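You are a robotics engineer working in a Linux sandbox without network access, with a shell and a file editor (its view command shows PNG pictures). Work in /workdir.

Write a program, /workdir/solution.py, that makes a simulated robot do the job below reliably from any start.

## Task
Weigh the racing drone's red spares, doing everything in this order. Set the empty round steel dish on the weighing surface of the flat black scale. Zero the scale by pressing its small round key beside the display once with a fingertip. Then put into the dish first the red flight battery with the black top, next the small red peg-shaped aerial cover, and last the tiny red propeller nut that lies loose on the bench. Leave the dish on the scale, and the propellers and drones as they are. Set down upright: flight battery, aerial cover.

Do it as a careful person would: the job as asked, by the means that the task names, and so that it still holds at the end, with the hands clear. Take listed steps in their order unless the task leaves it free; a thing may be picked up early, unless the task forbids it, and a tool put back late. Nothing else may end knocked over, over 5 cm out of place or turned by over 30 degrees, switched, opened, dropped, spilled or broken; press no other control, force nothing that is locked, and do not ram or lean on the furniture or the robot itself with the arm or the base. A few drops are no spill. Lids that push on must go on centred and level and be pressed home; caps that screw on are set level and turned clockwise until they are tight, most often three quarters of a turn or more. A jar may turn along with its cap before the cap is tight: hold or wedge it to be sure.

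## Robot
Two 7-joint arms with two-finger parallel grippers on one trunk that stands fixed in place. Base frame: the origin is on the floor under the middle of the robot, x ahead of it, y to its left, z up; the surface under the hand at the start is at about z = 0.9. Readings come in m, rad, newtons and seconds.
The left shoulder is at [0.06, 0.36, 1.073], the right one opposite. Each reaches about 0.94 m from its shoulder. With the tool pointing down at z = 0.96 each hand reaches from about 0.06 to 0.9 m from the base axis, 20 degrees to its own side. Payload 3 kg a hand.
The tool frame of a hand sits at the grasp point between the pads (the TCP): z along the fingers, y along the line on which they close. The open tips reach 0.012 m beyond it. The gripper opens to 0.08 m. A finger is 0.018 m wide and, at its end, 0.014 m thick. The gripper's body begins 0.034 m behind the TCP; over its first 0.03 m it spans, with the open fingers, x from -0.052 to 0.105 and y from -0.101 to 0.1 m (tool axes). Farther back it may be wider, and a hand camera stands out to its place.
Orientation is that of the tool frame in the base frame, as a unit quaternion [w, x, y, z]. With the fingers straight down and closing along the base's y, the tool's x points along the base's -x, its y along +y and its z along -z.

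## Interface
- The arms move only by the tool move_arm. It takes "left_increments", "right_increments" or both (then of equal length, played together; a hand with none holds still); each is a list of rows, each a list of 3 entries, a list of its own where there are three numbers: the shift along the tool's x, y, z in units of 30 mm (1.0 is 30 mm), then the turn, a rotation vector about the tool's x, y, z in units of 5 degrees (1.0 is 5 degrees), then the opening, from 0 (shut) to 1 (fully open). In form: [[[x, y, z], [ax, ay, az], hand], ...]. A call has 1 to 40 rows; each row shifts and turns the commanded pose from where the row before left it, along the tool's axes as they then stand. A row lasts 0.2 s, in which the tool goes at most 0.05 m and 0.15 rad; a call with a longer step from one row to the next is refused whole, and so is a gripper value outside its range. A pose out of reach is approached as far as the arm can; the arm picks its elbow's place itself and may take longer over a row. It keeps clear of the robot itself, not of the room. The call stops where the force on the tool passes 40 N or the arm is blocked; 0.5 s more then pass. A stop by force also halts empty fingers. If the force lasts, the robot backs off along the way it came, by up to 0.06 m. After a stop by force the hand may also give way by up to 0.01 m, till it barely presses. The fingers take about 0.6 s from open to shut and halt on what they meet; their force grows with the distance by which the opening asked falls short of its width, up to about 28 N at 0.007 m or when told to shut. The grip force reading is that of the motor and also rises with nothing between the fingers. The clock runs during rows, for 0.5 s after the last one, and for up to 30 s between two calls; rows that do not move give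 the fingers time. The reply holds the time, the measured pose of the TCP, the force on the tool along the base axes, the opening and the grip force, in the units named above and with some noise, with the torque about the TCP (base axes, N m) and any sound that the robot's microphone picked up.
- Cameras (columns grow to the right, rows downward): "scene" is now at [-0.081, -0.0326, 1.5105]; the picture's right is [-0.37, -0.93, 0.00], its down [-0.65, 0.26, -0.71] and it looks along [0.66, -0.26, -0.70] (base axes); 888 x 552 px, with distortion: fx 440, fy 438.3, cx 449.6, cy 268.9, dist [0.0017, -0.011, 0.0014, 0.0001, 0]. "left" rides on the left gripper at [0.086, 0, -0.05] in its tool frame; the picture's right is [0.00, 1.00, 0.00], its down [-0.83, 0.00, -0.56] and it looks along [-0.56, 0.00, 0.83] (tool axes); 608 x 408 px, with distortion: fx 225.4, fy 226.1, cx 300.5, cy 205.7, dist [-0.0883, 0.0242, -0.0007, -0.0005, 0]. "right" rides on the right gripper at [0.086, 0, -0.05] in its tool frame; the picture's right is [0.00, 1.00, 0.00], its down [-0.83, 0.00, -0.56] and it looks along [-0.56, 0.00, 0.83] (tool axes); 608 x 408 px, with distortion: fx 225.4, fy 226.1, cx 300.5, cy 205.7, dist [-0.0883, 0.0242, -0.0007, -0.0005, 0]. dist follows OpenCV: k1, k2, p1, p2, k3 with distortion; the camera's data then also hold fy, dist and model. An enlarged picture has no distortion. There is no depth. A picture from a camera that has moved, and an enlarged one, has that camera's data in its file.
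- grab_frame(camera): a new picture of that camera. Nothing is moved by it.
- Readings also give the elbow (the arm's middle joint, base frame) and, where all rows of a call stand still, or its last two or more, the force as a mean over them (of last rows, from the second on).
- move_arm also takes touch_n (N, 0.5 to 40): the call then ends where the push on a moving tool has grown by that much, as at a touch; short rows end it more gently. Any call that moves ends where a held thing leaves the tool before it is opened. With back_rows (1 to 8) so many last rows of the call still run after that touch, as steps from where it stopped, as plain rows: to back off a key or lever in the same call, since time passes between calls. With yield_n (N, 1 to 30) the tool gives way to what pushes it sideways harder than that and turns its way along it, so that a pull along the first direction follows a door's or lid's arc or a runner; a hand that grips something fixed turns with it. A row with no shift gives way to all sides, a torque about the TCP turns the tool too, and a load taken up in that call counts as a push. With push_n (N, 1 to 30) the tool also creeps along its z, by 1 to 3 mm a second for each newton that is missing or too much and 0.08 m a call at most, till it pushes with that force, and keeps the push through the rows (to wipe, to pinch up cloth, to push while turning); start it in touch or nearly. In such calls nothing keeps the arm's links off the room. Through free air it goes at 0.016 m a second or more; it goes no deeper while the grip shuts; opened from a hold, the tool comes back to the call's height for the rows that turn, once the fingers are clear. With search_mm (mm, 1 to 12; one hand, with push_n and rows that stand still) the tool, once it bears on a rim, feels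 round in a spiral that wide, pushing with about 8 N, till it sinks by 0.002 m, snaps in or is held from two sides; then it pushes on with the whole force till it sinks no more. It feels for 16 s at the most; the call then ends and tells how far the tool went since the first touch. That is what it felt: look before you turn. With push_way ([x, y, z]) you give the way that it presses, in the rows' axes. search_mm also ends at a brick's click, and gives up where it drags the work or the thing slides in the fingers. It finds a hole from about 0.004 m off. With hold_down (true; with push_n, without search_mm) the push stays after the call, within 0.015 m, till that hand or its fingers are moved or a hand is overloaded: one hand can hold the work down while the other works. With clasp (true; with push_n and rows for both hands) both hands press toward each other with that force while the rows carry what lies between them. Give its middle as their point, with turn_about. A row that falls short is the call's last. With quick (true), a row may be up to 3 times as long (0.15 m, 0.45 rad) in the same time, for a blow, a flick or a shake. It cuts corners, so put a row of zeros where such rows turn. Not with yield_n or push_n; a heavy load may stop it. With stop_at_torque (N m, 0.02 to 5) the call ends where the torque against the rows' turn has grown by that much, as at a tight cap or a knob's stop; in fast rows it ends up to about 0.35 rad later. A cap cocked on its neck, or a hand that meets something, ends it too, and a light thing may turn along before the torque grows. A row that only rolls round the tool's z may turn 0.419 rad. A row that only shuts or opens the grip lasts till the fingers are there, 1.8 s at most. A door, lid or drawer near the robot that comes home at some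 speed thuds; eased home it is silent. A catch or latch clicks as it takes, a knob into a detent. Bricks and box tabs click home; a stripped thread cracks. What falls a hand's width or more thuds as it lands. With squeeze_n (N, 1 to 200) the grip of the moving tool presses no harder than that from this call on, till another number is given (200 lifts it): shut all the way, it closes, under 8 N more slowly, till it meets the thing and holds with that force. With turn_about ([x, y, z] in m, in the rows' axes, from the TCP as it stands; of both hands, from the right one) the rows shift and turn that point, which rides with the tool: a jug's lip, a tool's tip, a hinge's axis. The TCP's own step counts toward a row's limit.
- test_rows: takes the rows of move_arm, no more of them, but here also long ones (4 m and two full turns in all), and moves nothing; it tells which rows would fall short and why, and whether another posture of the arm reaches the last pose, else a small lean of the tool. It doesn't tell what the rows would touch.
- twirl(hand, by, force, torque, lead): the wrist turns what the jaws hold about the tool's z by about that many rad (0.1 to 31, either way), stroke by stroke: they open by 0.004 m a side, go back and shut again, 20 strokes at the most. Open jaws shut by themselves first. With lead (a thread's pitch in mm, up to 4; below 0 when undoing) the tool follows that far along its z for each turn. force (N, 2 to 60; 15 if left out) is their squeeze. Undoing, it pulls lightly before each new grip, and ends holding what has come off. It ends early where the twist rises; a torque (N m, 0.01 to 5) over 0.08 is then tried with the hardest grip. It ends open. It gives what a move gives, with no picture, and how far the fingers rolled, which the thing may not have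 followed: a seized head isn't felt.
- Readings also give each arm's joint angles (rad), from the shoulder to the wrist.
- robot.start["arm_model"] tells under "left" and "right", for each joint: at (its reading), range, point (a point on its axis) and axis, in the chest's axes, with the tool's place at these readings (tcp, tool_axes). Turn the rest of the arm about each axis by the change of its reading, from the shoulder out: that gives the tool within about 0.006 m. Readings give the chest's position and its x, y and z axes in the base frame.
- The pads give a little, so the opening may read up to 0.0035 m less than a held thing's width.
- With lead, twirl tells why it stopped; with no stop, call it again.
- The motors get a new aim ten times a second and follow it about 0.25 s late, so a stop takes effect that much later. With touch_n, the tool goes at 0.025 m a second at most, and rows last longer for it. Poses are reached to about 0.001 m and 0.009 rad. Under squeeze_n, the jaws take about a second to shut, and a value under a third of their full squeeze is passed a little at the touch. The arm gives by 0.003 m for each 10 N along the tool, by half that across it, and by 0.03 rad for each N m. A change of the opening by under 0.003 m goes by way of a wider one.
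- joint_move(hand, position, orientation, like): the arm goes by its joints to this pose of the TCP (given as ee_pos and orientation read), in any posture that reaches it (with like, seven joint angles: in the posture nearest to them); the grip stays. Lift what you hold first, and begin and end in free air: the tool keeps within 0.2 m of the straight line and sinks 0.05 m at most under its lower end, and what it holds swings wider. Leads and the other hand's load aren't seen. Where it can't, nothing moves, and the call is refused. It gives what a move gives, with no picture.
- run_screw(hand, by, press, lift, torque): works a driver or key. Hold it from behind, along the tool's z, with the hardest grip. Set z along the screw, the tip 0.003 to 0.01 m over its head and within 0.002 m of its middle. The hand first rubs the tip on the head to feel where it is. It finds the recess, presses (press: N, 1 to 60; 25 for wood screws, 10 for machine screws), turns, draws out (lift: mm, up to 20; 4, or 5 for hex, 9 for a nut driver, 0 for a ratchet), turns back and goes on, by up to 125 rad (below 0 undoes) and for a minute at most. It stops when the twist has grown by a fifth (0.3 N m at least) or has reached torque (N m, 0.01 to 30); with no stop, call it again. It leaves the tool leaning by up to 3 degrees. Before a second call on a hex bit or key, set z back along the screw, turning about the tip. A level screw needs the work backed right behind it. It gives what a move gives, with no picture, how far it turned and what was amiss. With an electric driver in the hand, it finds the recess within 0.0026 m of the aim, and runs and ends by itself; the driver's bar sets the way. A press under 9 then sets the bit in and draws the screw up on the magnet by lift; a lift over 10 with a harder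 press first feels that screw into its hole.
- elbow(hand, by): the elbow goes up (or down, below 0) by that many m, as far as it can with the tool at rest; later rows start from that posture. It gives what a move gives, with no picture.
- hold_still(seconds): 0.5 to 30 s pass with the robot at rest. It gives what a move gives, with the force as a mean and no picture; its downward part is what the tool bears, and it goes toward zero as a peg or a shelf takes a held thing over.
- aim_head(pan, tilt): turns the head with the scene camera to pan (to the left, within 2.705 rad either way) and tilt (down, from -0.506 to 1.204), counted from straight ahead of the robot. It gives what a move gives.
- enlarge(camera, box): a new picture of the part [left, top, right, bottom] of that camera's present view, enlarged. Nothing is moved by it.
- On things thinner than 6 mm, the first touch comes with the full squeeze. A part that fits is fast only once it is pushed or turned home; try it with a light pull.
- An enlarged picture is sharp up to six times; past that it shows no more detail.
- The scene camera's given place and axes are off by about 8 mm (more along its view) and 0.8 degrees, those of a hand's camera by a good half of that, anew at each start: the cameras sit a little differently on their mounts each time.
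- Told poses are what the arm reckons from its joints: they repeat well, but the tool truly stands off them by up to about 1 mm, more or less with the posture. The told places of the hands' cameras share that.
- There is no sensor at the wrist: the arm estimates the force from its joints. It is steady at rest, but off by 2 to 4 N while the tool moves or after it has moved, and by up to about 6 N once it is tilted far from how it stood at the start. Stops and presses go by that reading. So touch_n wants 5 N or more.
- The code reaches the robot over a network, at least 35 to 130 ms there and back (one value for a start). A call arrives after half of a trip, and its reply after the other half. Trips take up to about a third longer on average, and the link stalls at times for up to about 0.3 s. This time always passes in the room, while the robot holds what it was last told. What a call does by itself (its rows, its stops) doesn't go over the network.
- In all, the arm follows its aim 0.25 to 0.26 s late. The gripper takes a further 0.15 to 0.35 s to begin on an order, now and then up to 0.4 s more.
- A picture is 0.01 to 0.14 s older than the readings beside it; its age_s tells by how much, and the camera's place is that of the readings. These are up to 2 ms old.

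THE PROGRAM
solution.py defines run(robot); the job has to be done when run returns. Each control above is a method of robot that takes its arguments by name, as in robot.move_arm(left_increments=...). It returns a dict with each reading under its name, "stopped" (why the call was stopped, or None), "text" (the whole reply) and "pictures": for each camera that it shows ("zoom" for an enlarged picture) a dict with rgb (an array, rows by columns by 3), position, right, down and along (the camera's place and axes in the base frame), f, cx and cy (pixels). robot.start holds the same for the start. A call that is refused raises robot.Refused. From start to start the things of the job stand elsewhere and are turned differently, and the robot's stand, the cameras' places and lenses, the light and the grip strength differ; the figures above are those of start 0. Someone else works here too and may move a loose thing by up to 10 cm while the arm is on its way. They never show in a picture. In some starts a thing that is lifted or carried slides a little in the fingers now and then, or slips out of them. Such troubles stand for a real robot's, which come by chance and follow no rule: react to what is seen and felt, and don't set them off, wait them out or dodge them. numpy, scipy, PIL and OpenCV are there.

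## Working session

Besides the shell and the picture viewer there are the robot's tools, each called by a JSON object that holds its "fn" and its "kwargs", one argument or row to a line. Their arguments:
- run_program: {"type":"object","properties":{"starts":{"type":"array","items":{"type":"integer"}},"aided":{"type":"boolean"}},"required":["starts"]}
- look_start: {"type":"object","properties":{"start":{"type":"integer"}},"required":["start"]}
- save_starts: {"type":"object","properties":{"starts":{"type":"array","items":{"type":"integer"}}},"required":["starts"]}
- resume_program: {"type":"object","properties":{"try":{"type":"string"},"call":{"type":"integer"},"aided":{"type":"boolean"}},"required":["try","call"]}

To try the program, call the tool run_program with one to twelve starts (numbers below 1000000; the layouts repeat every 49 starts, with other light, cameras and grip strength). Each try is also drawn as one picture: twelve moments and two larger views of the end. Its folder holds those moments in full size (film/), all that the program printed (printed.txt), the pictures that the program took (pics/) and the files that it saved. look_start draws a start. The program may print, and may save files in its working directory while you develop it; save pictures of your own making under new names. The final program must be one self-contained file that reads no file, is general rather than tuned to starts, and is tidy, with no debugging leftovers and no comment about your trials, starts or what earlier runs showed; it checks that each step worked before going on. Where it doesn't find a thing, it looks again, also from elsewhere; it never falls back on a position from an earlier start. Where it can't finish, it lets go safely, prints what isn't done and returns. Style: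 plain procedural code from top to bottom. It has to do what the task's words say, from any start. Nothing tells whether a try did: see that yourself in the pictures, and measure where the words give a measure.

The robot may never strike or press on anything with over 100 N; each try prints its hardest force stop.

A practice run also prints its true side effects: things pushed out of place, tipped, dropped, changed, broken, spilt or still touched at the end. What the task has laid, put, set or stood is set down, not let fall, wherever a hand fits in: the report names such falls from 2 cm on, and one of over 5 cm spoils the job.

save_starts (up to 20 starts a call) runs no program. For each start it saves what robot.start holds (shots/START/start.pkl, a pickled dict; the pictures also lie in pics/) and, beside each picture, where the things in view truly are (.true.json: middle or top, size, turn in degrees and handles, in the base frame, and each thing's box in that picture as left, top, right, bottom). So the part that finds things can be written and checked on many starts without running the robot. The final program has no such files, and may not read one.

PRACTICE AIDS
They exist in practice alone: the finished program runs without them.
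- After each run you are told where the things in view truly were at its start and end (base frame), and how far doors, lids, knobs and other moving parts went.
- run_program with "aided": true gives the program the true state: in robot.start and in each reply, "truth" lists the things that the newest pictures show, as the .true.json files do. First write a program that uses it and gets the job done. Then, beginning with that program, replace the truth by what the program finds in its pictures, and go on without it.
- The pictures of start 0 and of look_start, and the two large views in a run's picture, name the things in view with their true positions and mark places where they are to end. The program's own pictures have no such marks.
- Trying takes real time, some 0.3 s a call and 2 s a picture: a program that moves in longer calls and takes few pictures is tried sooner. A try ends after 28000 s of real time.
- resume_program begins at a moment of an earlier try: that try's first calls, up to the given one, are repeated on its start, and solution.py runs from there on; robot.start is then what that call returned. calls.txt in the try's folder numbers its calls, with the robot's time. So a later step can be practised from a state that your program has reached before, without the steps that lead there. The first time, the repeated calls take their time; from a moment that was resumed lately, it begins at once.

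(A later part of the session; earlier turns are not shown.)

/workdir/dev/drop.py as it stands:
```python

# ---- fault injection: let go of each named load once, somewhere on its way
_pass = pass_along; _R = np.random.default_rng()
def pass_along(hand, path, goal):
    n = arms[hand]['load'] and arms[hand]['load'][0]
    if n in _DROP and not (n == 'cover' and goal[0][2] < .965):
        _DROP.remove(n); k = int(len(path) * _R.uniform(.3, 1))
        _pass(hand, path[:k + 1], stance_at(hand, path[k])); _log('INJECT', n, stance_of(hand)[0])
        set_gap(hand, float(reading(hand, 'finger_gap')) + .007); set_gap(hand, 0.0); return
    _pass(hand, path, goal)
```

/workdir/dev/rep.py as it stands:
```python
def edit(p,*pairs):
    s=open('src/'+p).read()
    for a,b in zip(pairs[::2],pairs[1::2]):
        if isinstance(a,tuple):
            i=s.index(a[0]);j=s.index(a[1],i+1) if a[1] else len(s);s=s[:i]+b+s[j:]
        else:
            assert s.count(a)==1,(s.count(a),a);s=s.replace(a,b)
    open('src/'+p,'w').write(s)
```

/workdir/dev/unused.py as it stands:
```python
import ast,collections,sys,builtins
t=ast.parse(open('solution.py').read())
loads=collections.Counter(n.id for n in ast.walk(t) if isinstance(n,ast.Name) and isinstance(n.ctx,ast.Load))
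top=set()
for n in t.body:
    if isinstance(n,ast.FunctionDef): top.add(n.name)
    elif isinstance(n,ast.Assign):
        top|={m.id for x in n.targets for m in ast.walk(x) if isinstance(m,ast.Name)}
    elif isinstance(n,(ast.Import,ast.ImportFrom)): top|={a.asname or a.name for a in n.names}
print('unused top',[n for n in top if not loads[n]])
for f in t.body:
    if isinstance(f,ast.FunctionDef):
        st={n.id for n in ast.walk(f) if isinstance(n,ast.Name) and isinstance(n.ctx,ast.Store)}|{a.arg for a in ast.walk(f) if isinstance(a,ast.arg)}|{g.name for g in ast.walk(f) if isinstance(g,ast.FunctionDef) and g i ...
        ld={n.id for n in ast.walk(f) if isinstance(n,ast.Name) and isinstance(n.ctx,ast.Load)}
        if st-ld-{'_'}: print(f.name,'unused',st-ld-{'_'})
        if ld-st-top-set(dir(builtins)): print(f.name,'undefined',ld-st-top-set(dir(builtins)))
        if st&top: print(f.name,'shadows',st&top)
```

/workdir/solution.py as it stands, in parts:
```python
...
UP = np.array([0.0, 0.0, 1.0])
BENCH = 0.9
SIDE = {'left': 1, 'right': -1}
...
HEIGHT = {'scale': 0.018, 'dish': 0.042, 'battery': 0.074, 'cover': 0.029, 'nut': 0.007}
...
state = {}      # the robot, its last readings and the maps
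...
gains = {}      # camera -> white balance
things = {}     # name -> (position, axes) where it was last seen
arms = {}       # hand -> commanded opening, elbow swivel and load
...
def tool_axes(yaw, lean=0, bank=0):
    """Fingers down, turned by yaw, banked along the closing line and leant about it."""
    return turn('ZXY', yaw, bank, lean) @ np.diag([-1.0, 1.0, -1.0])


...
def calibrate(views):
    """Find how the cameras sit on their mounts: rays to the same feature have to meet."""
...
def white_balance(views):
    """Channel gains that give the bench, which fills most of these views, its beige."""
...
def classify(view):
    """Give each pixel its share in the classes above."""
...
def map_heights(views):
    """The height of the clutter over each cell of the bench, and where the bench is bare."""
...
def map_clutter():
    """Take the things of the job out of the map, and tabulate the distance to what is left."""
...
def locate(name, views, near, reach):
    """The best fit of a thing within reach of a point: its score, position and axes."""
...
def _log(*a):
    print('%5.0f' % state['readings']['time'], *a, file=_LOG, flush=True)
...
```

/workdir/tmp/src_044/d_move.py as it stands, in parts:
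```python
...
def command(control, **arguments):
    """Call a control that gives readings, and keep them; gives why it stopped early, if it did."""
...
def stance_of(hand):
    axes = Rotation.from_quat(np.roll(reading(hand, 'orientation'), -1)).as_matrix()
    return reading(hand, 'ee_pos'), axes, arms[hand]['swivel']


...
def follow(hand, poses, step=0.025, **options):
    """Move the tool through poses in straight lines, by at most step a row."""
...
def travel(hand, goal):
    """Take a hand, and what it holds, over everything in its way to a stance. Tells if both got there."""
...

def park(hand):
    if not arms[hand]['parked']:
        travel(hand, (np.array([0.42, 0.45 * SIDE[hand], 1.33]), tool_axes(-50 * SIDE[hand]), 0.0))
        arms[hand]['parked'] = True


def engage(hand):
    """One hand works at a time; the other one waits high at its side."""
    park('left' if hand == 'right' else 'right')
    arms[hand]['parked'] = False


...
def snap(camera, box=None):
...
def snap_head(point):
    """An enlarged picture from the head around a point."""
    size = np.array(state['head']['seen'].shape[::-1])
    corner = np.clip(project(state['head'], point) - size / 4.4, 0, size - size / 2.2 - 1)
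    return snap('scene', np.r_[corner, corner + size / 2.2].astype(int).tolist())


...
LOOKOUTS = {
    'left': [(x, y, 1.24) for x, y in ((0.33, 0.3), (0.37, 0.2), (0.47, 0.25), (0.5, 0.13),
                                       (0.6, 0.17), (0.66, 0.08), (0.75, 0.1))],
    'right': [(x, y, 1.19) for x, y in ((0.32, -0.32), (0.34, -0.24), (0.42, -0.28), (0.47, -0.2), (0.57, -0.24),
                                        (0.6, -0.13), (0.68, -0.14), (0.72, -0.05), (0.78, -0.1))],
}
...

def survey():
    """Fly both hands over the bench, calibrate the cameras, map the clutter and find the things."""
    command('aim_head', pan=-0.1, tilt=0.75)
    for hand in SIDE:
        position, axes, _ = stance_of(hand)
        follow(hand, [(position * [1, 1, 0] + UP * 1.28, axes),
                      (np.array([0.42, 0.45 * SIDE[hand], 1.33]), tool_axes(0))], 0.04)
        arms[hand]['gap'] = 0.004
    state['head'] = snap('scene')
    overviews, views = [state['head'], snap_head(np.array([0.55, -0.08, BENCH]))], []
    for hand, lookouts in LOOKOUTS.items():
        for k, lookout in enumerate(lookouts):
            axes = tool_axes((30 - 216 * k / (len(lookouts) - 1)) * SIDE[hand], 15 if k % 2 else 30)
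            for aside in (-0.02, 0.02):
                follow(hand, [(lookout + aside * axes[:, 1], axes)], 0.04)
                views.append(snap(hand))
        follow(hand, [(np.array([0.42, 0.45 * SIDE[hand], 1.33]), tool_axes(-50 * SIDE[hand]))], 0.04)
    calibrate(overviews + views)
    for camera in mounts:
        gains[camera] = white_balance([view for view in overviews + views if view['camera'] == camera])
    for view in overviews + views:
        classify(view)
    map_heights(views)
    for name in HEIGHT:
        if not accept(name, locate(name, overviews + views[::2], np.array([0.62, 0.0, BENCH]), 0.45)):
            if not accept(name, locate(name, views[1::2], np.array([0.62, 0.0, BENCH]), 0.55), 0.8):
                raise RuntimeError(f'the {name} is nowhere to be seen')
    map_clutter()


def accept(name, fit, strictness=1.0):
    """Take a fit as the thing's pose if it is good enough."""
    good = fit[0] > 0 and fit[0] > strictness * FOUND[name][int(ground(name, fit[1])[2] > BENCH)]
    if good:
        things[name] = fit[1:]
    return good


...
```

{"fn": "run_program", "kwargs": {
  "starts": [3,6,9,21,35,0],
  "aided": true
}}

```text
start 3: the program ran to its end; ended at 567 s after 357 calls; force stops 0; side effects: none; picture: runs/045_start3/film.png
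truly, at the start (base frame, m): steel parts dish middle [0.419, -0.131, 0.921], turned 171.0 degrees; kitchen scale pan top [0.432, 0.11, 0.918], turned 90.0 degrees; kitchen scale tare button middle [0.524, 0.158, 0.919], slid to -0.0 (shut 0.0, open 0.002); flight battery middle [0.653, -0.2, 0.939], turned 148.0 degrees; dish top [0.419, -0.131, 0.914], turned 171.0 degrees; aerial cover middle [0.927, 0.073, 0.914], turned -90.0 degrees; propeller nut middle [0.477, -0.026, 0.903], turned -90.0 degrees; propeller nut middle [0.521, 0.251, 1.072], turned -90.0 degrees; research drone rear right motor middle [0.521, 0.251, 1.054], turned to -0.0 degrees (shut 0.0, open 360.0); propeller nut middle [0.598, -0.275, 0.993], turned -90.0 degrees; large clockwise propeller middle [0.616, -0.283, 0.986], turned -22.0 degrees; survey drone front left motor middle [0.598, -0.275, 0.976], turned to 0.0 degrees (shut 0.0, open 360.0); propeller nut middle [0.389, -0.293, 0.993], turned -90.0 degrees; large anticlockwise propeller middle [0.372, -0.303, 0.986], turned -150.0 degrees; survey drone front right motor middle [0.389, -0.293, 0.976], turned to 0.0 degrees (shut 0.0, open 360.0); propeller nut middle [0.755, 0.352, 1.07], turned -90.0 degrees
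truly, at the end (base frame, m): steel parts dish middle [0.432, 0.109, 0.939], turned -175.0 degrees; kitchen scale pan top [0.432, 0.11, 0.918], turned 90.0 degrees; kitchen scale tare button middle [0.524, 0.158, 0.919], slid to -0.0 (shut 0.0, open 0.002); flight battery middle [0.405, 0.122, 0.971], turned -167.0 degrees; dish top [0.432, 0.109, 0.932], turned -175.0 degrees; aerial cover middle [0.464, 0.099, 0.946], turned -166.0 degrees; propeller nut middle [0.432, 0.07, 0.935], turned -99.0 degrees; propeller nut middle [0.48, 0.562, 1.072], turned -90.0 degrees; propeller nut middle [0.35, 0.333, 1.072], turned -90.0 degrees; research drone front left motor middle [0.48, 0.562, 1.054], turned to -0.0 degrees (shut 0.0, open 360.0); research drone front right motor middle [0.35, 0.333, 1.054], turned to -0.0 degrees (shut 0.0, open 360.0); usb plug middle [0.398, 0.502, 1.019], turned -122.0 degrees; usb plug middle [0.375, 0.486, 1.017], turned -122.0 degrees; usb plug middle [0.362, 0.469, 1.016], turned -122.0 degrees; usb cable middle [0.337, 0.445, 1.006]; research drone middle [0.499, 0.407, 1.032], turned -90.0 degrees
truly, parts that move: kitchen scale tare button slides from 0 (shut) to 2 (open) mm: -0 at the start, -0 to 1.5 on the way, -0 at the end; research drone rear right motor turns from 0 (shut) to 360 (open) degrees: -0 at the start, -0 to -0 on the way, -0 at the end; survey drone front left motor turns from 0 (shut) to 360 (open) degrees: 0 at the start, 0 to 0 on the way, 0 at the end; survey drone front right motor turns from 0 (shut) to 360 (open) degrees: 0 at the start, 0 to 0 on the way, 0 at the end; research drone front left motor turns from 0 (shut) to 360 (open) degrees: -0 at the start, -0 to -0 on the way, -0 at the end; research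 drone front right motor turns from 0 (shut) to 360 (open) degrees: -0 at the start, -0 to -0 on the way, -0 at the end; research drone rear left motor turns from 0 (shut) to 360 (open) degrees: -0 at the start, -0 to -0 on the way, -0 at the end; second research drone front right motor turns from 0 (shut) to 360 (open) degrees: -0 at the start, -0 to -0 on the way, -0 at the end
The battery slipped from the fingers.
The cover slipped from the fingers.

start 6: the program ran to its end; ended at 460 s after 294 calls; force stops 0; side effects: none; picture: runs/045_start6/film.png
truly, at the start (base frame, m): steel parts dish middle [0.42, -0.27, 0.921], turned -90.0 degrees; kitchen scale pan top [0.382, 0.01, 0.918], turned 90.0 degrees; kitchen scale tare button middle [0.474, 0.058, 0.919], slid to -0.0 (shut 0.0, open 0.002); flight battery middle [0.621, -0.276, 0.939], turned 132.0 degrees; dish top [0.42, -0.27, 0.914], turned -90.0 degrees; aerial cover middle [0.877, -0.027, 0.914], turned -90.0 degrees; propeller nut middle [0.434, -0.16, 0.903], turned 150.0 degrees; propeller nut middle [0.471, 0.151, 1.072], turned -90.0 degrees; research drone rear right motor middle [0.471, 0.151, 1.054], turned to -0.0 degrees (shut 0.0, open 360.0); propeller nut middle [0.705, 0.252, 1.07], turned -90.0 degrees; second research drone front right motor middle [0.705, 0.252, 1.052], turned to -0.0 degrees (shut 0.0, open 360.0); propeller nut middle [0.339, -0.393, 0.993], turned -90.0 degrees; large anticlockwise propeller middle [0.322, -0.403, 0.986], turned -150.0 degrees; medium anticlockwise propeller middle [0.633, 0.013, 0.904], turned -105.0 degrees; survey drone front right motor middle [0.339, -0.393, 0.976], turned to 0.0 degrees (shut 0.0, open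 360.0); research drone rear left motor middle [0.595, 0.372, 1.054], turned to -0.0 degrees (shut 0.0, open 360.0)
truly, at the end (base frame, m): steel parts dish middle [0.382, 0.009, 0.939], turned -49.0 degrees; kitchen scale pan top [0.382, 0.01, 0.918], turned 90.0 degrees; kitchen scale tare button middle [0.474, 0.058, 0.919], slid to -0.0 (shut 0.0, open 0.002); flight battery middle [0.358, 0.03, 0.971], turned 174.0 degrees; dish top [0.382, 0.009, 0.932], turned -49.0 degrees; aerial cover middle [0.42, 0.011, 0.946], turned -142.0 degrees; propeller nut middle [0.378, -0.026, 0.935], turned 160.0 degrees; propeller nut middle [0.43, 0.462, 1.072], turned -90.0 degrees; research drone front left motor middle [0.43, 0.462, 1.054], turned to -0.0 degrees (shut 0.0, open 360.0); usb plug middle [0.348, 0.402, 1.019], turned -122.0 degrees; usb plug middle [0.325, 0.386, 1.017], turned -122.0 degrees; usb plug middle [0.312, 0.369, 1.016], turned -122.0 degrees; propeller nut middle [0.339, -0.393, 0.993], turned -90.0 degrees; usb cable middle [0.309, 0.409, 0.997]; large anticlockwise propeller middle [0.322, -0.403, 0.986], turned -150.0 degrees; research drone middle [0.449, 0.307, 1.032], turned -90.0 degrees
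truly, parts that move: kitchen scale tare button slides from 0 (shut) to 2 (open) mm: -0 at the start, -0 to 1.5 on the way, -0 at the end; research drone rear right motor turns from 0 (shut) to 360 (open) degrees: -0 at the start, -0 to -0 on the way, -0 at the end; second research drone front right motor turns from 0 (shut) to 360 (open) degrees: -0 at the start, -0 to -0 on the way, -0 at the end; survey drone front right motor turns from 0 (shut) to 360 (open) degrees: 0 at the start, 0 to 0 on the way, 0 at the end; research drone rear left motor turns from 0 (shut) to 360 (open) degrees: -0 at the start, -0 to -0 on the way, -0 at the end; research drone front left motor turns from 0 (shut) to 360 (open) degrees: -0 at the start, -0 to -0 on the way, -0 at the end; survey drone front left motor turns from 0 (shut) to 360 (open) degrees: 0 at the start, 0 to 0 on the way, 0 at the end; research drone front right motor turns from 0 (shut) to 360 (open) degrees: -0 at the start, -0 to -0 on the way, -0 at the end
The battery slipped from the fingers.
The cover slipped from the fingers.

start 9: the program ran to its end; ended at 482 s after 302 calls; force stops 0; side effects: none; picture: runs/045_start9/film.png
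truly, at the start (base frame, m): steel parts dish middle [0.42, -0.22, 0.921], turned -90.0 degrees; kitchen scale pan top [0.382, 0.06, 0.918], turned 90.0 degrees; kitchen scale tare button middle [0.474, 0.109, 0.919], slid to -0.0 (shut 0.0, open 0.002); flight battery middle [0.555, -0.222, 0.939], turned 21.0 degrees; dish top [0.42, -0.22, 0.914], turned -90.0 degrees; aerial cover middle [0.877, 0.024, 0.914], turned -90.0 degrees; propeller nut middle [0.427, -0.076, 0.903], turned -90.0 degrees; propeller nut middle [0.471, 0.202, 1.072], turned -90.0 degrees; research drone rear right motor middle [0.471, 0.202, 1.054], turned to -0.0 degrees (shut 0.0, open 360.0); propeller nut middle [0.549, -0.325, 0.993], turned -90.0 degrees; large clockwise propeller middle [0.567, -0.333, 0.986], turned -22.0 degrees; survey drone front left motor middle [0.549, -0.325, 0.976], turned to 0.0 degrees (shut 0.0, open 360.0); survey drone middle [0.461, -0.478, 1.004], turned -90.0 degrees; propeller nut middle [0.3, 0.283, 1.072], turned -90.0 degrees; propeller nut middle [0.705, 0.302, 1.07], turned -90.0 degrees; propeller nut middle [0.339, -0.342, 0.993], turned -90.0 degrees
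truly, at the end (base frame, m): steel parts dish middle [0.383, 0.059, 0.939], turned -55.0 degrees; kitchen scale pan top [0.382, 0.06, 0.918], turned 90.0 degrees; kitchen scale tare button middle [0.474, 0.109, 0.919], slid to -0.0 (shut 0.0, open 0.002); flight battery middle [0.353, 0.079, 0.971], turned 59.0 degrees; dish top [0.383, 0.059, 0.932], turned -55.0 degrees; aerial cover middle [0.408, 0.036, 0.946], turned 133.0 degrees; propeller nut middle [0.373, 0.027, 0.935], turned -111.0 degrees; propeller nut middle [0.43, 0.512, 1.072], turned -90.0 degrees; research drone front left motor middle [0.43, 0.512, 1.054], turned to -0.0 degrees (shut 0.0, open 360.0); usb plug middle [0.348, 0.452, 1.019], turned -122.0 degrees; usb plug middle [0.325, 0.436, 1.017], turned -122.0 degrees; research drone rear left motor middle [0.595, 0.422, 1.054], turned to -0.0 degrees (shut 0.0, open 360.0); propeller nut middle [0.3, 0.283, 1.072], turned -90.0 degrees; usb plug middle [0.312, 0.419, 1.016], turned -122.0 degrees; research drone middle [0.448, 0.357, 1.032], turned -90.0 degrees; research drone front right motor middle [0.3, 0.283, 1.054], turned to -0.0 degrees (shut 0.0, open 360.0)
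truly, parts that move: kitchen scale tare button slides from 0 (shut) to 2 (open) mm: -0 at the start, -0 to 2 on the way, -0 at the end; research drone rear right motor turns from 0 (shut) to 360 (open) degrees: -0 at the start, -0 to -0 on the way, -0 at the end; survey drone front left motor turns from 0 (shut) to 360 (open) degrees: 0 at the start, 0 to 0 on the way, 0 at the end; research drone front left motor turns from 0 (shut) to 360 (open) degrees: -0 at the start, -0 to -0 on the way, -0 at the end; research drone rear left motor turns from 0 (shut) to 360 (open) degrees: -0 at the start, -0 to -0 on the way, -0 at the end; research drone front right motor turns from 0 (shut) to 360 (open) degrees: -0 at the start, -0 to -0 on the way, -0 at the end; second research drone front right motor turns from 0 (shut) to 360 (open) degrees: -0 at the start, -0 to -0 on the way, -0 at the end; far racing drone front left motor turns from 0 (shut) to 360 (open) degrees: -0 at the start, -0 to -0 on the way, -0 at the end
The battery slipped from the fingers.
The cover slipped from the fingers.

start 21: the program ran to its end; ended at 450 s after 287 calls; force stops 0; side effects: none; picture: runs/045_start21/film.png
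truly, at the start (base frame, m): steel parts dish middle [0.37, -0.22, 0.921], turned -90.0 degrees; kitchen scale pan top [0.332, 0.06, 0.918], turned 90.0 degrees; kitchen scale tare button middle [0.424, 0.109, 0.919], slid to -0.0 (shut 0.0, open 0.002); flight battery middle [0.492, -0.248, 0.939], turned -154.0 degrees; dish top [0.37, -0.22, 0.914], turned -90.0 degrees; aerial cover middle [0.827, 0.024, 0.914], turned -90.0 degrees; propeller nut middle [0.377, -0.076, 0.903], turned -90.0 degrees; propeller nut middle [0.655, 0.302, 1.07], turned -90.0 degrees; second research drone front right motor middle [0.655, 0.302, 1.052], turned to -0.0 degrees (shut 0.0, open 360.0); propeller nut middle [0.421, 0.201, 1.072], turned -90.0 degrees; research drone rear right motor middle [0.421, 0.201, 1.054], turned to -0.0 degrees (shut 0.0, open 360.0); propeller nut middle [0.499, -0.325, 0.993], turned -90.0 degrees; large clockwise propeller middle [0.517, -0.333, 0.986], turned -22.0 degrees; survey drone front left motor middle [0.499, -0.325, 0.976], turned to 0.0 degrees (shut 0.0, open 360.0); medium anticlockwise propeller middle [0.583, 0.064, 0.904], turned -105.0 degrees; medium anticlockwise propeller middle [0.682, 0.134, 0.904], turned -68.0 degrees
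truly, at the end (base frame, m): steel parts dish middle [0.332, 0.059, 0.939], turned -31.0 degrees; kitchen scale pan top [0.332, 0.06, 0.918], turned 90.0 degrees; kitchen scale tare button middle [0.424, 0.109, 0.919], slid to -0.0 (shut 0.0, open 0.002); flight battery middle [0.307, 0.072, 0.971], turned -112.0 degrees; dish top [0.332, 0.059, 0.932], turned -31.0 degrees; aerial cover middle [0.362, 0.076, 0.946], turned 23.0 degrees; propeller nut middle [0.332, 0.019, 0.935], turned -100.0 degrees; propeller nut middle [0.383, 0.512, 1.072], turned -90.0 degrees; research drone front left motor middle [0.383, 0.512, 1.054], turned to 0.0 degrees (shut 0.0, open 360.0); propeller nut middle [0.546, 0.42, 1.072], turned -90.0 degrees; research drone rear left motor middle [0.546, 0.42, 1.054], turned to -0.0 degrees (shut 0.0, open 360.0); usb plug middle [0.299, 0.452, 1.019], turned -122.0 degrees; research drone middle [0.4, 0.357, 1.032], turned -90.0 degrees; usb cable middle [0.318, 0.474, 1.004]; usb plug middle [0.277, 0.436, 1.017], turned -122.0 degrees; propeller nut middle [0.251, 0.283, 1.072], turned -90.0 degrees
truly, parts that move: kitchen scale tare button slides from 0 (shut) to 2 (open) mm: -0 at the start, -0 to 1.5 on the way, -0 at the end; second research drone front right motor turns from 0 (shut) to 360 (open) degrees: -0 at the start, -0 to -0 on the way, -0 at the end; research drone rear right motor turns from 0 (shut) to 360 (open) degrees: -0 at the start, -0 to -0 on the way, -0 at the end; survey drone front left motor turns from 0 (shut) to 360 (open) degrees: 0 at the start, 0 to 0 on the way, 0 at the end; research drone rear left motor turns from 0 (shut) to 360 (open) degrees: -0 at the start, -0 to -0 on the way, -0 at the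 end; far racing drone rear right motor turns from 0 (shut) to 360 (open) degrees: -0 at the start, -0 to -0 on the way, -0 at the end; far racing drone front right motor turns from 0 (shut) to 360 (open) degrees: -0 at the start, -0 to -0 on the way, -0 at the end; research drone front right motor turns from 0 (shut) to 360 (open) degrees: -0 at the start, -0 to -0 on the way, -0 at the end
The battery slipped from the fingers.
The cover slipped from the fingers.

start 35: the program ran to its end; ended at 448 s after 290 calls; force stops 0; side effects: aerial cover was let fall 4 cm into its place; picture: runs/045_start35/film.png
truly, at the start (base frame, m): steel parts dish middle [0.47, -0.27, 0.921], turned -90.0 degrees; kitchen scale pan top [0.432, 0.01, 0.918], turned 90.0 degrees; kitchen scale tare button middle [0.524, 0.059, 0.919], slid to -0.0 (shut 0.0, open 0.002); flight battery middle [0.665, -0.256, 0.939], turned 167.0 degrees; dish top [0.47, -0.27, 0.914], turned -90.0 degrees; aerial cover middle [0.927, -0.026, 0.914], turned -90.0 degrees; propeller nut middle [0.477, -0.126, 0.903], turned -90.0 degrees; propeller nut middle [0.521, 0.152, 1.072], turned -90.0 degrees; research drone rear right motor middle [0.521, 0.152, 1.054], turned to -0.0 degrees (shut 0.0, open 360.0); propeller nut middle [0.599, -0.375, 0.993], turned -90.0 degrees; large clockwise propeller middle [0.617, -0.383, 0.986], turned -22.0 degrees; propeller nut middle [0.755, 0.252, 1.07], turned -90.0 degrees; survey drone front left motor middle [0.599, -0.375, 0.976], turned to 0.0 degrees (shut 0.0, open 360.0); second research drone front right motor middle [0.755, 0.252, 1.052], turned to -0.0 degrees (shut 0.0, open 360.0); propeller nut middle [0.389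, -0.392, 0.993], turned -90.0 degrees; large anticlockwise propeller middle [0.372, -0.403, 0.986], turned -150.0 degrees
truly, at the end (base frame, m): steel parts dish middle [0.435, 0.009, 0.939], turned -24.0 degrees; kitchen scale pan top [0.432, 0.01, 0.918], turned 90.0 degrees; kitchen scale tare button middle [0.524, 0.059, 0.919], slid to -0.0 (shut 0.0, open 0.002); flight battery middle [0.415, 0.03, 0.971], turned -151.0 degrees; dish top [0.435, 0.009, 0.932], turned -24.0 degrees; aerial cover middle [0.47, 0.0, 0.946], turned -168.0 degrees; propeller nut middle [0.426, -0.026, 0.935], turned -114.0 degrees; propeller nut middle [0.48, 0.462, 1.072], turned -90.0 degrees; research drone front left motor middle [0.48, 0.462, 1.054], turned to -0.0 degrees (shut 0.0, open 360.0); usb plug middle [0.398, 0.402, 1.019], turned -122.0 degrees; usb plug middle [0.375, 0.386, 1.017], turned -122.0 degrees; usb plug middle [0.362, 0.369, 1.016], turned -122.0 degrees; usb cable middle [0.359, 0.409, 0.997]; propeller nut middle [0.389, -0.392, 0.993], turned -90.0 degrees; propeller nut middle [0.35, 0.233, 1.072], turned -90.0 degrees; large anticlockwise propeller middle [0.372, -0.403, 0.986], turned -150.0 degrees
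truly, parts that move: kitchen scale tare button slides from 0 (shut) to 2 (open) mm: -0 at the start, -0 to 1.5 on the way, -0 at the end; research drone rear right motor turns from 0 (shut) to 360 (open) degrees: -0 at the start, -0 to -0 on the way, -0 at the end; survey drone front left motor turns from 0 (shut) to 360 (open) degrees: 0 at the start, 0 to 0 on the way, 0 at the end; second research drone front right motor turns from 0 (shut) to 360 (open) degrees: -0 at the start, -0 to -0 on the way, -0 at the end; research drone front left motor turns from 0 (shut) to 360 (open) degrees: -0 at the start, -0 to -0 on the way, -0 at the end; survey drone front right motor turns from 0 (shut) to 360 (open) degrees: 0 at the start, 0 to 0 on the way, 0 at the end; research drone front right motor turns from 0 (shut) to 360 (open) degrees: -0 at the start, -0 to -0 on the way, -0 at the end; research drone rear left motor turns from 0 (shut) to 360 (open) degrees: -0 at the start, -0 to -0 on the way, -0 at the end
The battery slipped from the fingers.
The cover slipped from the fingers.

start 0: the program ran to its end; ended at 408 s after 264 calls; force stops 0; side effects: none; picture: runs/045_start0/film.png
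truly, at the start (base frame, m): steel parts dish middle [0.37, -0.27, 0.921], turned -90.0 degrees; kitchen scale pan top [0.332, 0.01, 0.918], turned 90.0 degrees; kitchen scale tare button middle [0.424, 0.059, 0.919], slid to -0.0 (shut 0.0, open 0.002); flight battery middle [0.543, -0.266, 0.939], turned -139.0 degrees; dish top [0.37, -0.27, 0.914], turned -90.0 degrees; aerial cover middle [0.827, -0.026, 0.914], turned -90.0 degrees; propeller nut middle [0.377, -0.126, 0.903], turned -90.0 degrees; propeller nut middle [0.421, 0.152, 1.072], turned -90.0 degrees; propeller nut middle [0.499, -0.375, 0.993], turned -90.0 degrees; large clockwise propeller middle [0.517, -0.383, 0.986], turned -22.0 degrees; research drone rear right motor middle [0.421, 0.152, 1.054], turned to -0.0 degrees (shut 0.0, open 360.0); survey drone front left motor middle [0.499, -0.375, 0.976], turned to 0.0 degrees (shut 0.0, open 360.0); propeller nut middle [0.813, -0.258, 0.936], turned -90.0 degrees; propeller nut middle [0.637, -0.209, 0.936], turned -90.0 degrees; far racing drone rear right motor middle [0.813, -0.258, 0.919], turned to -0.0 degrees (shut 0.0, open 360.0); far racing drone front right motor middle [0.637, -0.209, 0.919], turned to -0.0 degrees (shut 0.0, open 360.0)
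truly, at the end (base frame, m): steel parts dish middle [0.334, 0.014, 0.939], turned -51.0 degrees; kitchen scale pan top [0.332, 0.01, 0.918], turned 90.0 degrees; kitchen scale tare button middle [0.424, 0.059, 0.919], slid to -0.0 (shut 0.0, open 0.002); flight battery middle [0.317, 0.038, 0.971], turned -89.0 degrees; dish top [0.334, 0.014, 0.932], turned -51.0 degrees; aerial cover middle [0.371, 0.026, 0.946], turned -120.0 degrees; propeller nut middle [0.334, -0.021, 0.935], turned -140.0 degrees; propeller nut middle [0.38, 0.462, 1.072], turned -90.0 degrees; research drone front left motor middle [0.38, 0.462, 1.054], turned to -0.0 degrees (shut 0.0, open 360.0); research drone rear left motor middle [0.545, 0.372, 1.054], turned to 0.0 degrees (shut 0.0, open 360.0); usb plug middle [0.298, 0.402, 1.019], turned -122.0 degrees; usb cable middle [0.316, 0.423, 1.004]; usb plug middle [0.275, 0.386, 1.017], turned -122.0 degrees; propeller nut middle [0.499, -0.375, 0.993], turned -90.0 degrees; research drone middle [0.398, 0.307, 1.032], turned -90.0 degrees; large clockwise propeller middle [0.517, -0.383, 0.986], turned -22.0 degrees
truly, parts that move: kitchen scale tare button slides from 0 (shut) to 2 (open) mm: -0 at the start, -0 to 1.5 on the way, -0 at the end; research drone rear right motor turns from 0 (shut) to 360 (open) degrees: -0 at the start, -0 to -0 on the way, -0 at the end; survey drone front left motor turns from 0 (shut) to 360 (open) degrees: 0 at the start, 0 to 0 on the way, 0 at the end; far racing drone rear right motor turns from 0 (shut) to 360 (open) degrees: -0 at the start, -0 to -0 on the way, -0 at the end; far racing drone front right motor turns from 0 (shut) to 360 (open) degrees: -0 at the start, -0 to -0 on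 the way, -0 at the end; research drone rear left motor turns from 0 (shut) to 360 (open) degrees: 0 at the start, 0 to 0 on the way, 0 at the end; research drone front left motor turns from 0 (shut) to 360 (open) degrees: -0 at the start, -0 to -0 on the way, -0 at the end; research drone front right motor turns from 0 (shut) to 360 (open) degrees: -0 at the start, -0 to -0 on the way, -0 at the end
The battery slipped from the fingers.
The cover slipped from the fingers.
```

```bash
cd /workdir && cat > tmp/e.py <<'EOF'
import sys; sys.path.insert(0,'dev')
from rep import edit
edit('d_move.py', ('def survey():', 'def accept('), '''def fly_over(shift):
    """Pairs of views side by side, taken by each hand at its lookouts moved by a shift."""
    views = []
    for hand, lookouts in LOOKOUTS.items():
        for k, lookout in enumerate(np.add(lookouts, shift)):
            axes = tool_axes((30 - 216 * k / (len(lookouts) - 1)) * SIDE[hand], 15 if k % 2 else 30)
            for aside in (-0.02, 0.02):
                follow(hand, [(lookout + aside * axes[:, 1], axes)], 0.04)
                views.append(snap(hand))
        follow(hand, [waiting(hand)[:2]], 0.04)
    return views


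def survey():
    """Fly both hands over the bench, calibrate the cameras, map the clutter and find the things."""
    command('aim_head', pan=-0.1, tilt=0.75)
    for hand in SIDE:
        position, axes, _ = stance_of(hand)
        follow(hand, [(position * [1, 1, 0] + UP * 1.28, axes), (waiting(hand)[0], tool_axes(0))], 0.04)
        arms[hand]['gap'] = 0.004
    state['head'] = snap('scene')
    overviews = [state['head'], snap_head(np.array([0.55, -0.08, BENCH]))]
    views = fly_over(0)
    calibrate(overviews + views)
    for camera in mounts:
        gains[camera] = white_balance([view for view in overviews + views if view['camera'] == camera])
    for view in overviews + views:
        classify(view)
    map_heights(views)
    centre = np.array([0.62, 0.0, BENCH])
    for name in HEIGHT:
        if not accept(name, locate(name, overviews + views[::2], centre, 0.45)):
            again = [snap('scene')] + fly_over((-0.04, 0, 0.01))[1::2]
            if not accept(name, locate(name, again, centre, 0.55), 0.8):
                raise RuntimeError(f'the {name} is nowhere to be seen')
    map_clutter()


''',
'''def park(hand):
    if not arms[hand]['parked']:
        travel(hand, (np.array([0.42, 0.45 * SIDE[hand], 1.33]), tool_axes(-50 * SIDE[hand]), 0.0))
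''','''def waiting(hand):
    """The stance, high at its side, in which a hand is out of the way."""
    return np.array([0.42, 0.45 * SIDE[hand], 1.33]), tool_axes(-50 * SIDE[hand]), 0.0


def park(hand):
    if not arms[hand]['parked']:
        travel(hand, waiting(hand))
''',
'"""One hand works at a time; the other one waits high at its side."""','"""One hand works at a time; the other one waits."""')
EOF
python tmp/e.py && ./build.sh final && python dev/unused.py; ./build.sh dev; cat >> solution.py <<'EOF'

_acc = accept; _MISS = ['nut']
def accept(name, fit, *a):
    if name in _MISS:
        _MISS.remove(name); _log('INJECT miss', name); return False
    return _acc(name, fit, *a)
EOF
(echo "_DROP = ['nut', 'dish']"; cat dev/drop.py) >> solution.py
```

```text
1588 solution.py
unused top ['run']
on_scale unused {'_name'}
1669 solution.py
```

{"fn": "run_program", "kwargs": {
  "starts": [14,5,8,39],
  "aided": true
}}

```text
start 14: the program ran to its end; ended at 634 s after 445 calls; force stops 0; side effects: none; picture: runs/046_start14/film.png
truly, at the start (base frame, m): steel parts dish middle [0.47, -0.17, 0.921], turned -90.0 degrees; kitchen scale pan top [0.432, 0.11, 0.918], turned 90.0 degrees; kitchen scale tare button middle [0.524, 0.158, 0.919], slid to -0.0 (shut 0.0, open 0.002); flight battery middle [0.653, -0.136, 0.939], turned -26.0 degrees; dish top [0.47, -0.17, 0.914], turned -90.0 degrees; aerial cover middle [0.927, 0.073, 0.914], turned -90.0 degrees; propeller nut middle [0.477, -0.026, 0.903], turned -90.0 degrees; propeller nut middle [0.521, 0.251, 1.072], turned -90.0 degrees; propeller nut middle [0.598, -0.275, 0.993], turned -90.0 degrees; large clockwise propeller middle [0.616, -0.283, 0.986], turned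 -22.0 degrees; research drone rear right motor middle [0.521, 0.251, 1.054], turned to -0.0 degrees (shut 0.0, open 360.0); survey drone front left motor middle [0.598, -0.275, 0.976], turned to 0.0 degrees (shut 0.0, open 360.0); propeller nut middle [0.755, 0.352, 1.07], turned -90.0 degrees; propeller nut middle [0.389, -0.293, 0.993], turned -90.0 degrees; large anticlockwise propeller middle [0.372, -0.303, 0.986], turned -150.0 degrees; second research drone front right motor middle [0.755, 0.352, 1.052], turned to -0.0 degrees (shut 0.0, open 360.0)
truly, at the end (base frame, m): steel parts dish middle [0.435, 0.102, 0.939], turned -58.0 degrees; kitchen scale pan top [0.432, 0.11, 0.918], turned 90.0 degrees; flight battery middle [0.413, 0.127, 0.971], turned 13.0 degrees; dish top [0.435, 0.102, 0.932], turned -58.0 degrees; aerial cover middle [0.472, 0.094, 0.946], turned -80.0 degrees; propeller nut middle [0.442, 0.056, 0.936], turned 158.0 degrees; propeller nut middle [0.48, 0.562, 1.072], turned -90.0 degrees; propeller nut middle [0.35, 0.333, 1.072], turned -90.0 degrees; research drone front left motor middle [0.48, 0.562, 1.054], turned to -0.0 degrees (shut 0.0, open 360.0); research drone front right motor middle [0.35, 0.333, 1.054], turned to -0.0 degrees (shut 0.0, open 360.0); usb plug middle [0.398, 0.502, 1.019], turned -122.0 degrees; usb plug middle [0.375, 0.486, 1.017], turned -122.0 degrees; usb plug middle [0.362, 0.469, 1.016], turned -122.0 degrees; usb cable middle [0.337, 0.445, 1.006]; research drone middle [0.499, 0.407, 1.032], turned -90.0 degrees; propeller nut middle [0.521, 0.251, 1.072], turned -90.0 degrees
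truly, parts that move: kitchen scale tare button slides from 0 (shut) to 2 (open) mm: -0 at the start, -0 to 1.4 on the way, -0 at the end; research drone rear right motor turns from 0 (shut) to 360 (open) degrees: -0 at the start, -0 to -0 on the way, -0 at the end; survey drone front left motor turns from 0 (shut) to 360 (open) degrees: 0 at the start, 0 to 0 on the way, 0 at the end; second research drone front right motor turns from 0 (shut) to 360 (open) degrees: -0 at the start, -0 to -0 on the way, -0 at the end; survey drone front right motor turns from 0 (shut) to 360 (open) degrees: 0 at the start, 0 to 0 on the way, 0 at the end; research drone front left motor turns from 0 (shut) to 360 (open) degrees: -0 at the start, -0 to -0 on the way, -0 at the end; research drone front right motor turns from 0 (shut) to 360 (open) degrees: -0 at the start, -0 to -0 on the way, -0 at the end; research drone rear left motor turns from 0 (shut) to 360 (open) degrees: -0 at the start, -0 to -0 on the way, -0 at the end
The dish slipped from the fingers.
The nut slipped from the fingers.

start 5: the program ran to its end; ended at 531 s after 347 calls; force stops 0; side effects: dish doesn't lie flat; picture: runs/046_start5/film.png
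truly, at the start (base frame, m): steel parts dish middle [0.37, -0.22, 0.921], turned -90.0 degrees; kitchen scale pan top [0.332, 0.06, 0.918], turned 90.0 degrees; kitchen scale tare button middle [0.424, 0.109, 0.919], slid to -0.0 (shut 0.0, open 0.002); flight battery middle [0.492, -0.231, 0.939], turned -68.0 degrees; dish top [0.37, -0.22, 0.914], turned -90.0 degrees; aerial cover middle [0.827, 0.024, 0.914], turned -90.0 degrees; propeller nut middle [0.377, -0.076, 0.903], turned -90.0 degrees; propeller nut middle [0.421, 0.201, 1.072], turned -90.0 degrees; research drone rear right motor middle [0.421, 0.201, 1.054], turned to -0.0 degrees (shut 0.0, open 360.0); large clockwise propeller middle [0.517, -0.333, 0.986], turned -22.0 degrees; survey drone front left motor middle [0.499, -0.325, 0.976], turned to 0.0 degrees (shut 0.0, open 360.0); propeller nut middle [0.655, 0.302, 1.07], turned -90.0 degrees; second research drone front right motor middle [0.655, 0.302, 1.052], turned to -0.0 degrees (shut 0.0, open 360.0); propeller nut middle [0.813, -0.208, 0.936], turned -90.0 degrees; sensor frame middle [0.715, -0.593, 0.953], turned -90.0 degrees; propeller nut middle [0.637, -0.159, 0.936], turned -90.0 degrees
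truly, at the end (base frame, m): steel parts dish middle [0.347, -0.056, 0.931], turned -66.0 degrees; kitchen scale pan top [0.332, 0.06, 0.918], turned 90.0 degrees; kitchen scale tare button middle [0.424, 0.109, 0.919], slid to -0.0 (shut 0.0, open 0.002); flight battery middle [0.492, -0.231, 0.939], turned -68.0 degrees; dish top [0.347, -0.055, 0.924], turned -66.0 degrees; aerial cover middle [0.827, 0.024, 0.914], turned -90.0 degrees; propeller nut middle [0.382, 0.512, 1.072], turned -90.0 degrees; research drone front left motor middle [0.382, 0.512, 1.054], turned to 0.0 degrees (shut 0.0, open 360.0); propeller nut middle [0.546, 0.421, 1.072], turned -90.0 degrees; research drone rear left motor middle [0.546, 0.421, 1.054], turned to 0.0 degrees (shut 0.0, open 360.0); usb plug middle [0.299, 0.452, 1.019], turned -122.0 degrees; research drone middle [0.399, 0.356, 1.032], turned -90.0 degrees; usb cable middle [0.317, 0.473, 1.004]; usb plug middle [0.276, 0.436, 1.017], turned -122.0 degrees; propeller nut middle [0.251, 0.282, 1.072], turned -90.0 degrees; usb plug middle [0.263, 0.419, 1.016], turned -122.0 degrees
truly, parts that move: kitchen scale tare button slides from 0 (shut) to 2 (open) mm: -0 at the start, -0 to -0 on the way, -0 at the end; research drone rear right motor turns from 0 (shut) to 360 (open) degrees: -0 at the start, -0 to -0 on the way, -0 at the end; survey drone front left motor turns from 0 (shut) to 360 (open) degrees: 0 at the start, 0 to 0 on the way, 0 at the end; second research drone front right motor turns from 0 (shut) to 360 (open) degrees: -0 at the start, -0 to -0 on the way, -0 at the end; research drone front left motor turns from 0 (shut) to 360 (open) degrees: 0 at the start, 0 to 0 on the way, 0 at the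 end; research drone rear left motor turns from 0 (shut) to 360 (open) degrees: 0 at the start, 0 to 0 on the way, 0 at the end; research drone front right motor turns from 0 (shut) to 360 (open) degrees: -0 at the start, -0 to -0 on the way, -0 at the end; far racing drone front left motor turns from 0 (shut) to 360 (open) degrees: -0 at the start, -0 to -0 on the way, -0 at the end
The dish slipped from the fingers.
Stopped because the dish is nowhere to be seen. Not done: dish onto the scale, zeroing, battery into the dish, cover into the dish, nut into the dish.

start 8: the program ran to its end; ended at 534 s after 387 calls; force stops 0; side effects: none; picture: runs/046_start8/film.png
truly, at the start (base frame, m): steel parts dish middle [0.42, -0.27, 0.921], turned -90.0 degrees; kitchen scale pan top [0.382, 0.01, 0.918], turned 90.0 degrees; kitchen scale tare button middle [0.474, 0.058, 0.919], slid to -0.0 (shut 0.0, open 0.002); flight battery middle [0.563, -0.284, 0.939], turned 116.0 degrees; dish top [0.42, -0.27, 0.914], turned -90.0 degrees; aerial cover middle [0.877, -0.027, 0.914], turned -90.0 degrees; propeller nut middle [0.427, -0.126, 0.903], turned -90.0 degrees; propeller nut middle [0.471, 0.151, 1.072], turned -90.0 degrees; research drone rear right motor middle [0.471, 0.151, 1.054], turned to -0.0 degrees (shut 0.0, open 360.0); propeller nut middle [0.548, -0.375, 0.993], turned -90.0 degrees; large clockwise propeller middle [0.566, -0.383, 0.986], turned -22.0 degrees; propeller nut middle [0.705, 0.252, 1.07], turned -90.0 degrees; survey drone middle [0.461, -0.529, 1.004], turned -90.0 degrees; survey drone front left motor middle [0.548, -0.375, 0.976], turned to 0.0 degrees (shut 0.0, open 360.0); second research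 drone front right motor middle [0.705, 0.252, 1.052], turned to -0.0 degrees (shut 0.0, open 360.0); propeller nut middle [0.339, -0.393, 0.993], turned -90.0 degrees
truly, at the end (base frame, m): steel parts dish middle [0.39, 0.017, 0.939], turned -64.0 degrees; kitchen scale pan top [0.382, 0.01, 0.918], turned 90.0 degrees; flight battery middle [0.357, 0.03, 0.971], turned 160.0 degrees; dish top [0.39, 0.017, 0.932], turned -64.0 degrees; aerial cover middle [0.417, 0.037, 0.946], turned 110.0 degrees; propeller nut middle [0.386, -0.021, 0.935], turned -119.0 degrees; propeller nut middle [0.43, 0.462, 1.072], turned -90.0 degrees; research drone front left motor middle [0.43, 0.462, 1.054], turned to -0.0 degrees (shut 0.0, open 360.0); usb plug middle [0.348, 0.402, 1.019], turned -122.0 degrees; usb plug middle [0.325, 0.386, 1.017], turned -122.0 degrees; usb plug middle [0.312, 0.369, 1.016], turned -122.0 degrees; propeller nut middle [0.339, -0.393, 0.993], turned -90.0 degrees; usb cable middle [0.309, 0.409, 0.997]; large anticlockwise propeller middle [0.322, -0.403, 0.986], turned -150.0 degrees; research drone middle [0.449, 0.307, 1.032], turned -90.0 degrees; propeller nut middle [0.3, 0.233, 1.072], turned -90.0 degrees
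truly, parts that move: kitchen scale tare button slides from 0 (shut) to 2 (open) mm: -0 at the start, -0 to 1.5 on the way, -0 at the end; research drone rear right motor turns from 0 (shut) to 360 (open) degrees: -0 at the start, -0 to -0 on the way, -0 at the end; survey drone front left motor turns from 0 (shut) to 360 (open) degrees: 0 at the start, 0 to 0 on the way, 0 at the end; second research drone front right motor turns from 0 (shut) to 360 (open) degrees: -0 at the start, -0 to -0 on the way, -0 at the end; research drone front left motor turns from 0 (shut) to 360 (open) degrees: -0 at the start, -0 to -0 on the way, -0 at the end; survey drone front right motor turns from 0 (shut) to 360 (open) degrees: 0 at the start, 0 to 0 on the way, 0 at the end; research drone rear left motor turns from 0 (shut) to 360 (open) degrees: -0 at the start, -0 to -0 on the way, -0 at the end; research drone front right motor turns from 0 (shut) to 360 (open) degrees: -0 at the start, -0 to -0 on the way, -0 at the end
The nut slipped from the fingers.

start 39: the program ran to its end; ended at 626 s after 422 calls; force stops 0; side effects: none; picture: runs/046_start39/film.png
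truly, at the start (base frame, m): steel parts dish middle [0.47, -0.27, 0.921], turned -90.0 degrees; kitchen scale pan top [0.432, 0.01, 0.918], turned 90.0 degrees; kitchen scale tare button middle [0.524, 0.059, 0.919], slid to -0.0 (shut 0.0, open 0.002); flight battery middle [0.602, -0.282, 0.939], turned -49.0 degrees; dish top [0.47, -0.27, 0.914], turned -90.0 degrees; aerial cover middle [0.927, -0.026, 0.914], turned -90.0 degrees; propeller nut middle [0.477, -0.126, 0.903], turned -90.0 degrees; propeller nut middle [0.599, -0.375, 0.993], turned -90.0 degrees; large clockwise propeller middle [0.617, -0.383, 0.986], turned -22.0 degrees; survey drone front left motor middle [0.599, -0.375, 0.976], turned to 0.0 degrees (shut 0.0, open 360.0); propeller nut middle [0.35, 0.233, 1.072], turned -90.0 degrees; research drone front right motor middle [0.35, 0.233, 1.054], turned to -0.0 degrees (shut 0.0, open 360.0); propeller nut middle [0.521, 0.152, 1.072], turned -90.0 degrees; research drone rear right motor middle [0.521, 0.152, 1.054], turned to -0.0 degrees (shut 0.0, open 360.0); large anticlockwise propeller middle [0.372, -0.403, 0.986], turned -150.0 degrees; survey drone front right motor middle [0.389, -0.392, 0.976], turned to 0.0 degrees (shut 0.0, open 360.0)
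truly, at the end (base frame, m): steel parts dish middle [0.433, 0.015, 0.939], turned -61.0 degrees; kitchen scale pan top [0.432, 0.01, 0.918], turned 90.0 degrees; kitchen scale tare button middle [0.524, 0.059, 0.919], slid to -0.0 (shut 0.0, open 0.002); flight battery middle [0.412, 0.04, 0.971], turned -12.0 degrees; dish top [0.433, 0.015, 0.932], turned -61.0 degrees; aerial cover middle [0.465, -0.004, 0.946], turned -180.0 degrees; propeller nut middle [0.433, -0.023, 0.935], turned -84.0 degrees; propeller nut middle [0.48, 0.462, 1.072], turned -90.0 degrees; research drone front left motor middle [0.48, 0.462, 1.054], turned to -0.0 degrees (shut 0.0, open 360.0); usb plug middle [0.398, 0.402, 1.019], turned -122.0 degrees; usb plug middle [0.375, 0.386, 1.017], turned -122.0 degrees; usb plug middle [0.362, 0.369, 1.016], turned -122.0 degrees; usb cable middle [0.359, 0.409, 0.997]; propeller nut middle [0.389, -0.392, 0.993], turned -90.0 degrees; propeller nut middle [0.35, 0.233, 1.072], turned -90.0 degrees; usb cable middle [0.337, 0.345, 1.006]
truly, parts that move: kitchen scale tare button slides from 0 (shut) to 2 (open) mm: -0 at the start, -0 to 1.5 on the way, -0 at the end; survey drone front left motor turns from 0 (shut) to 360 (open) degrees: 0 at the start, 0 to 0 on the way, 0 at the end; research drone front right motor turns from 0 (shut) to 360 (open) degrees: -0 at the start, -0 to -0 on the way, -0 at the end; research drone rear right motor turns from 0 (shut) to 360 (open) degrees: -0 at the start, -0 to -0 on the way, -0 at the end; survey drone front right motor turns from 0 (shut) to 360 (open) degrees: 0 at the start, 0 to 0 on the way, 0 at the end; research drone front left motor turns from 0 (shut) to 360 (open) degrees: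 -0 at the start, -0 to -0 on the way, -0 at the end; research drone rear left motor turns from 0 (shut) to 360 (open) degrees: -0 at the start, -0 to -0 on the way, -0 at the end; second research drone front right motor turns from 0 (shut) to 360 (open) degrees: -0 at the start, -0 to -0 on the way, -0 at the end
The dish slipped from the fingers.
The nut slipped from the fingers.
```

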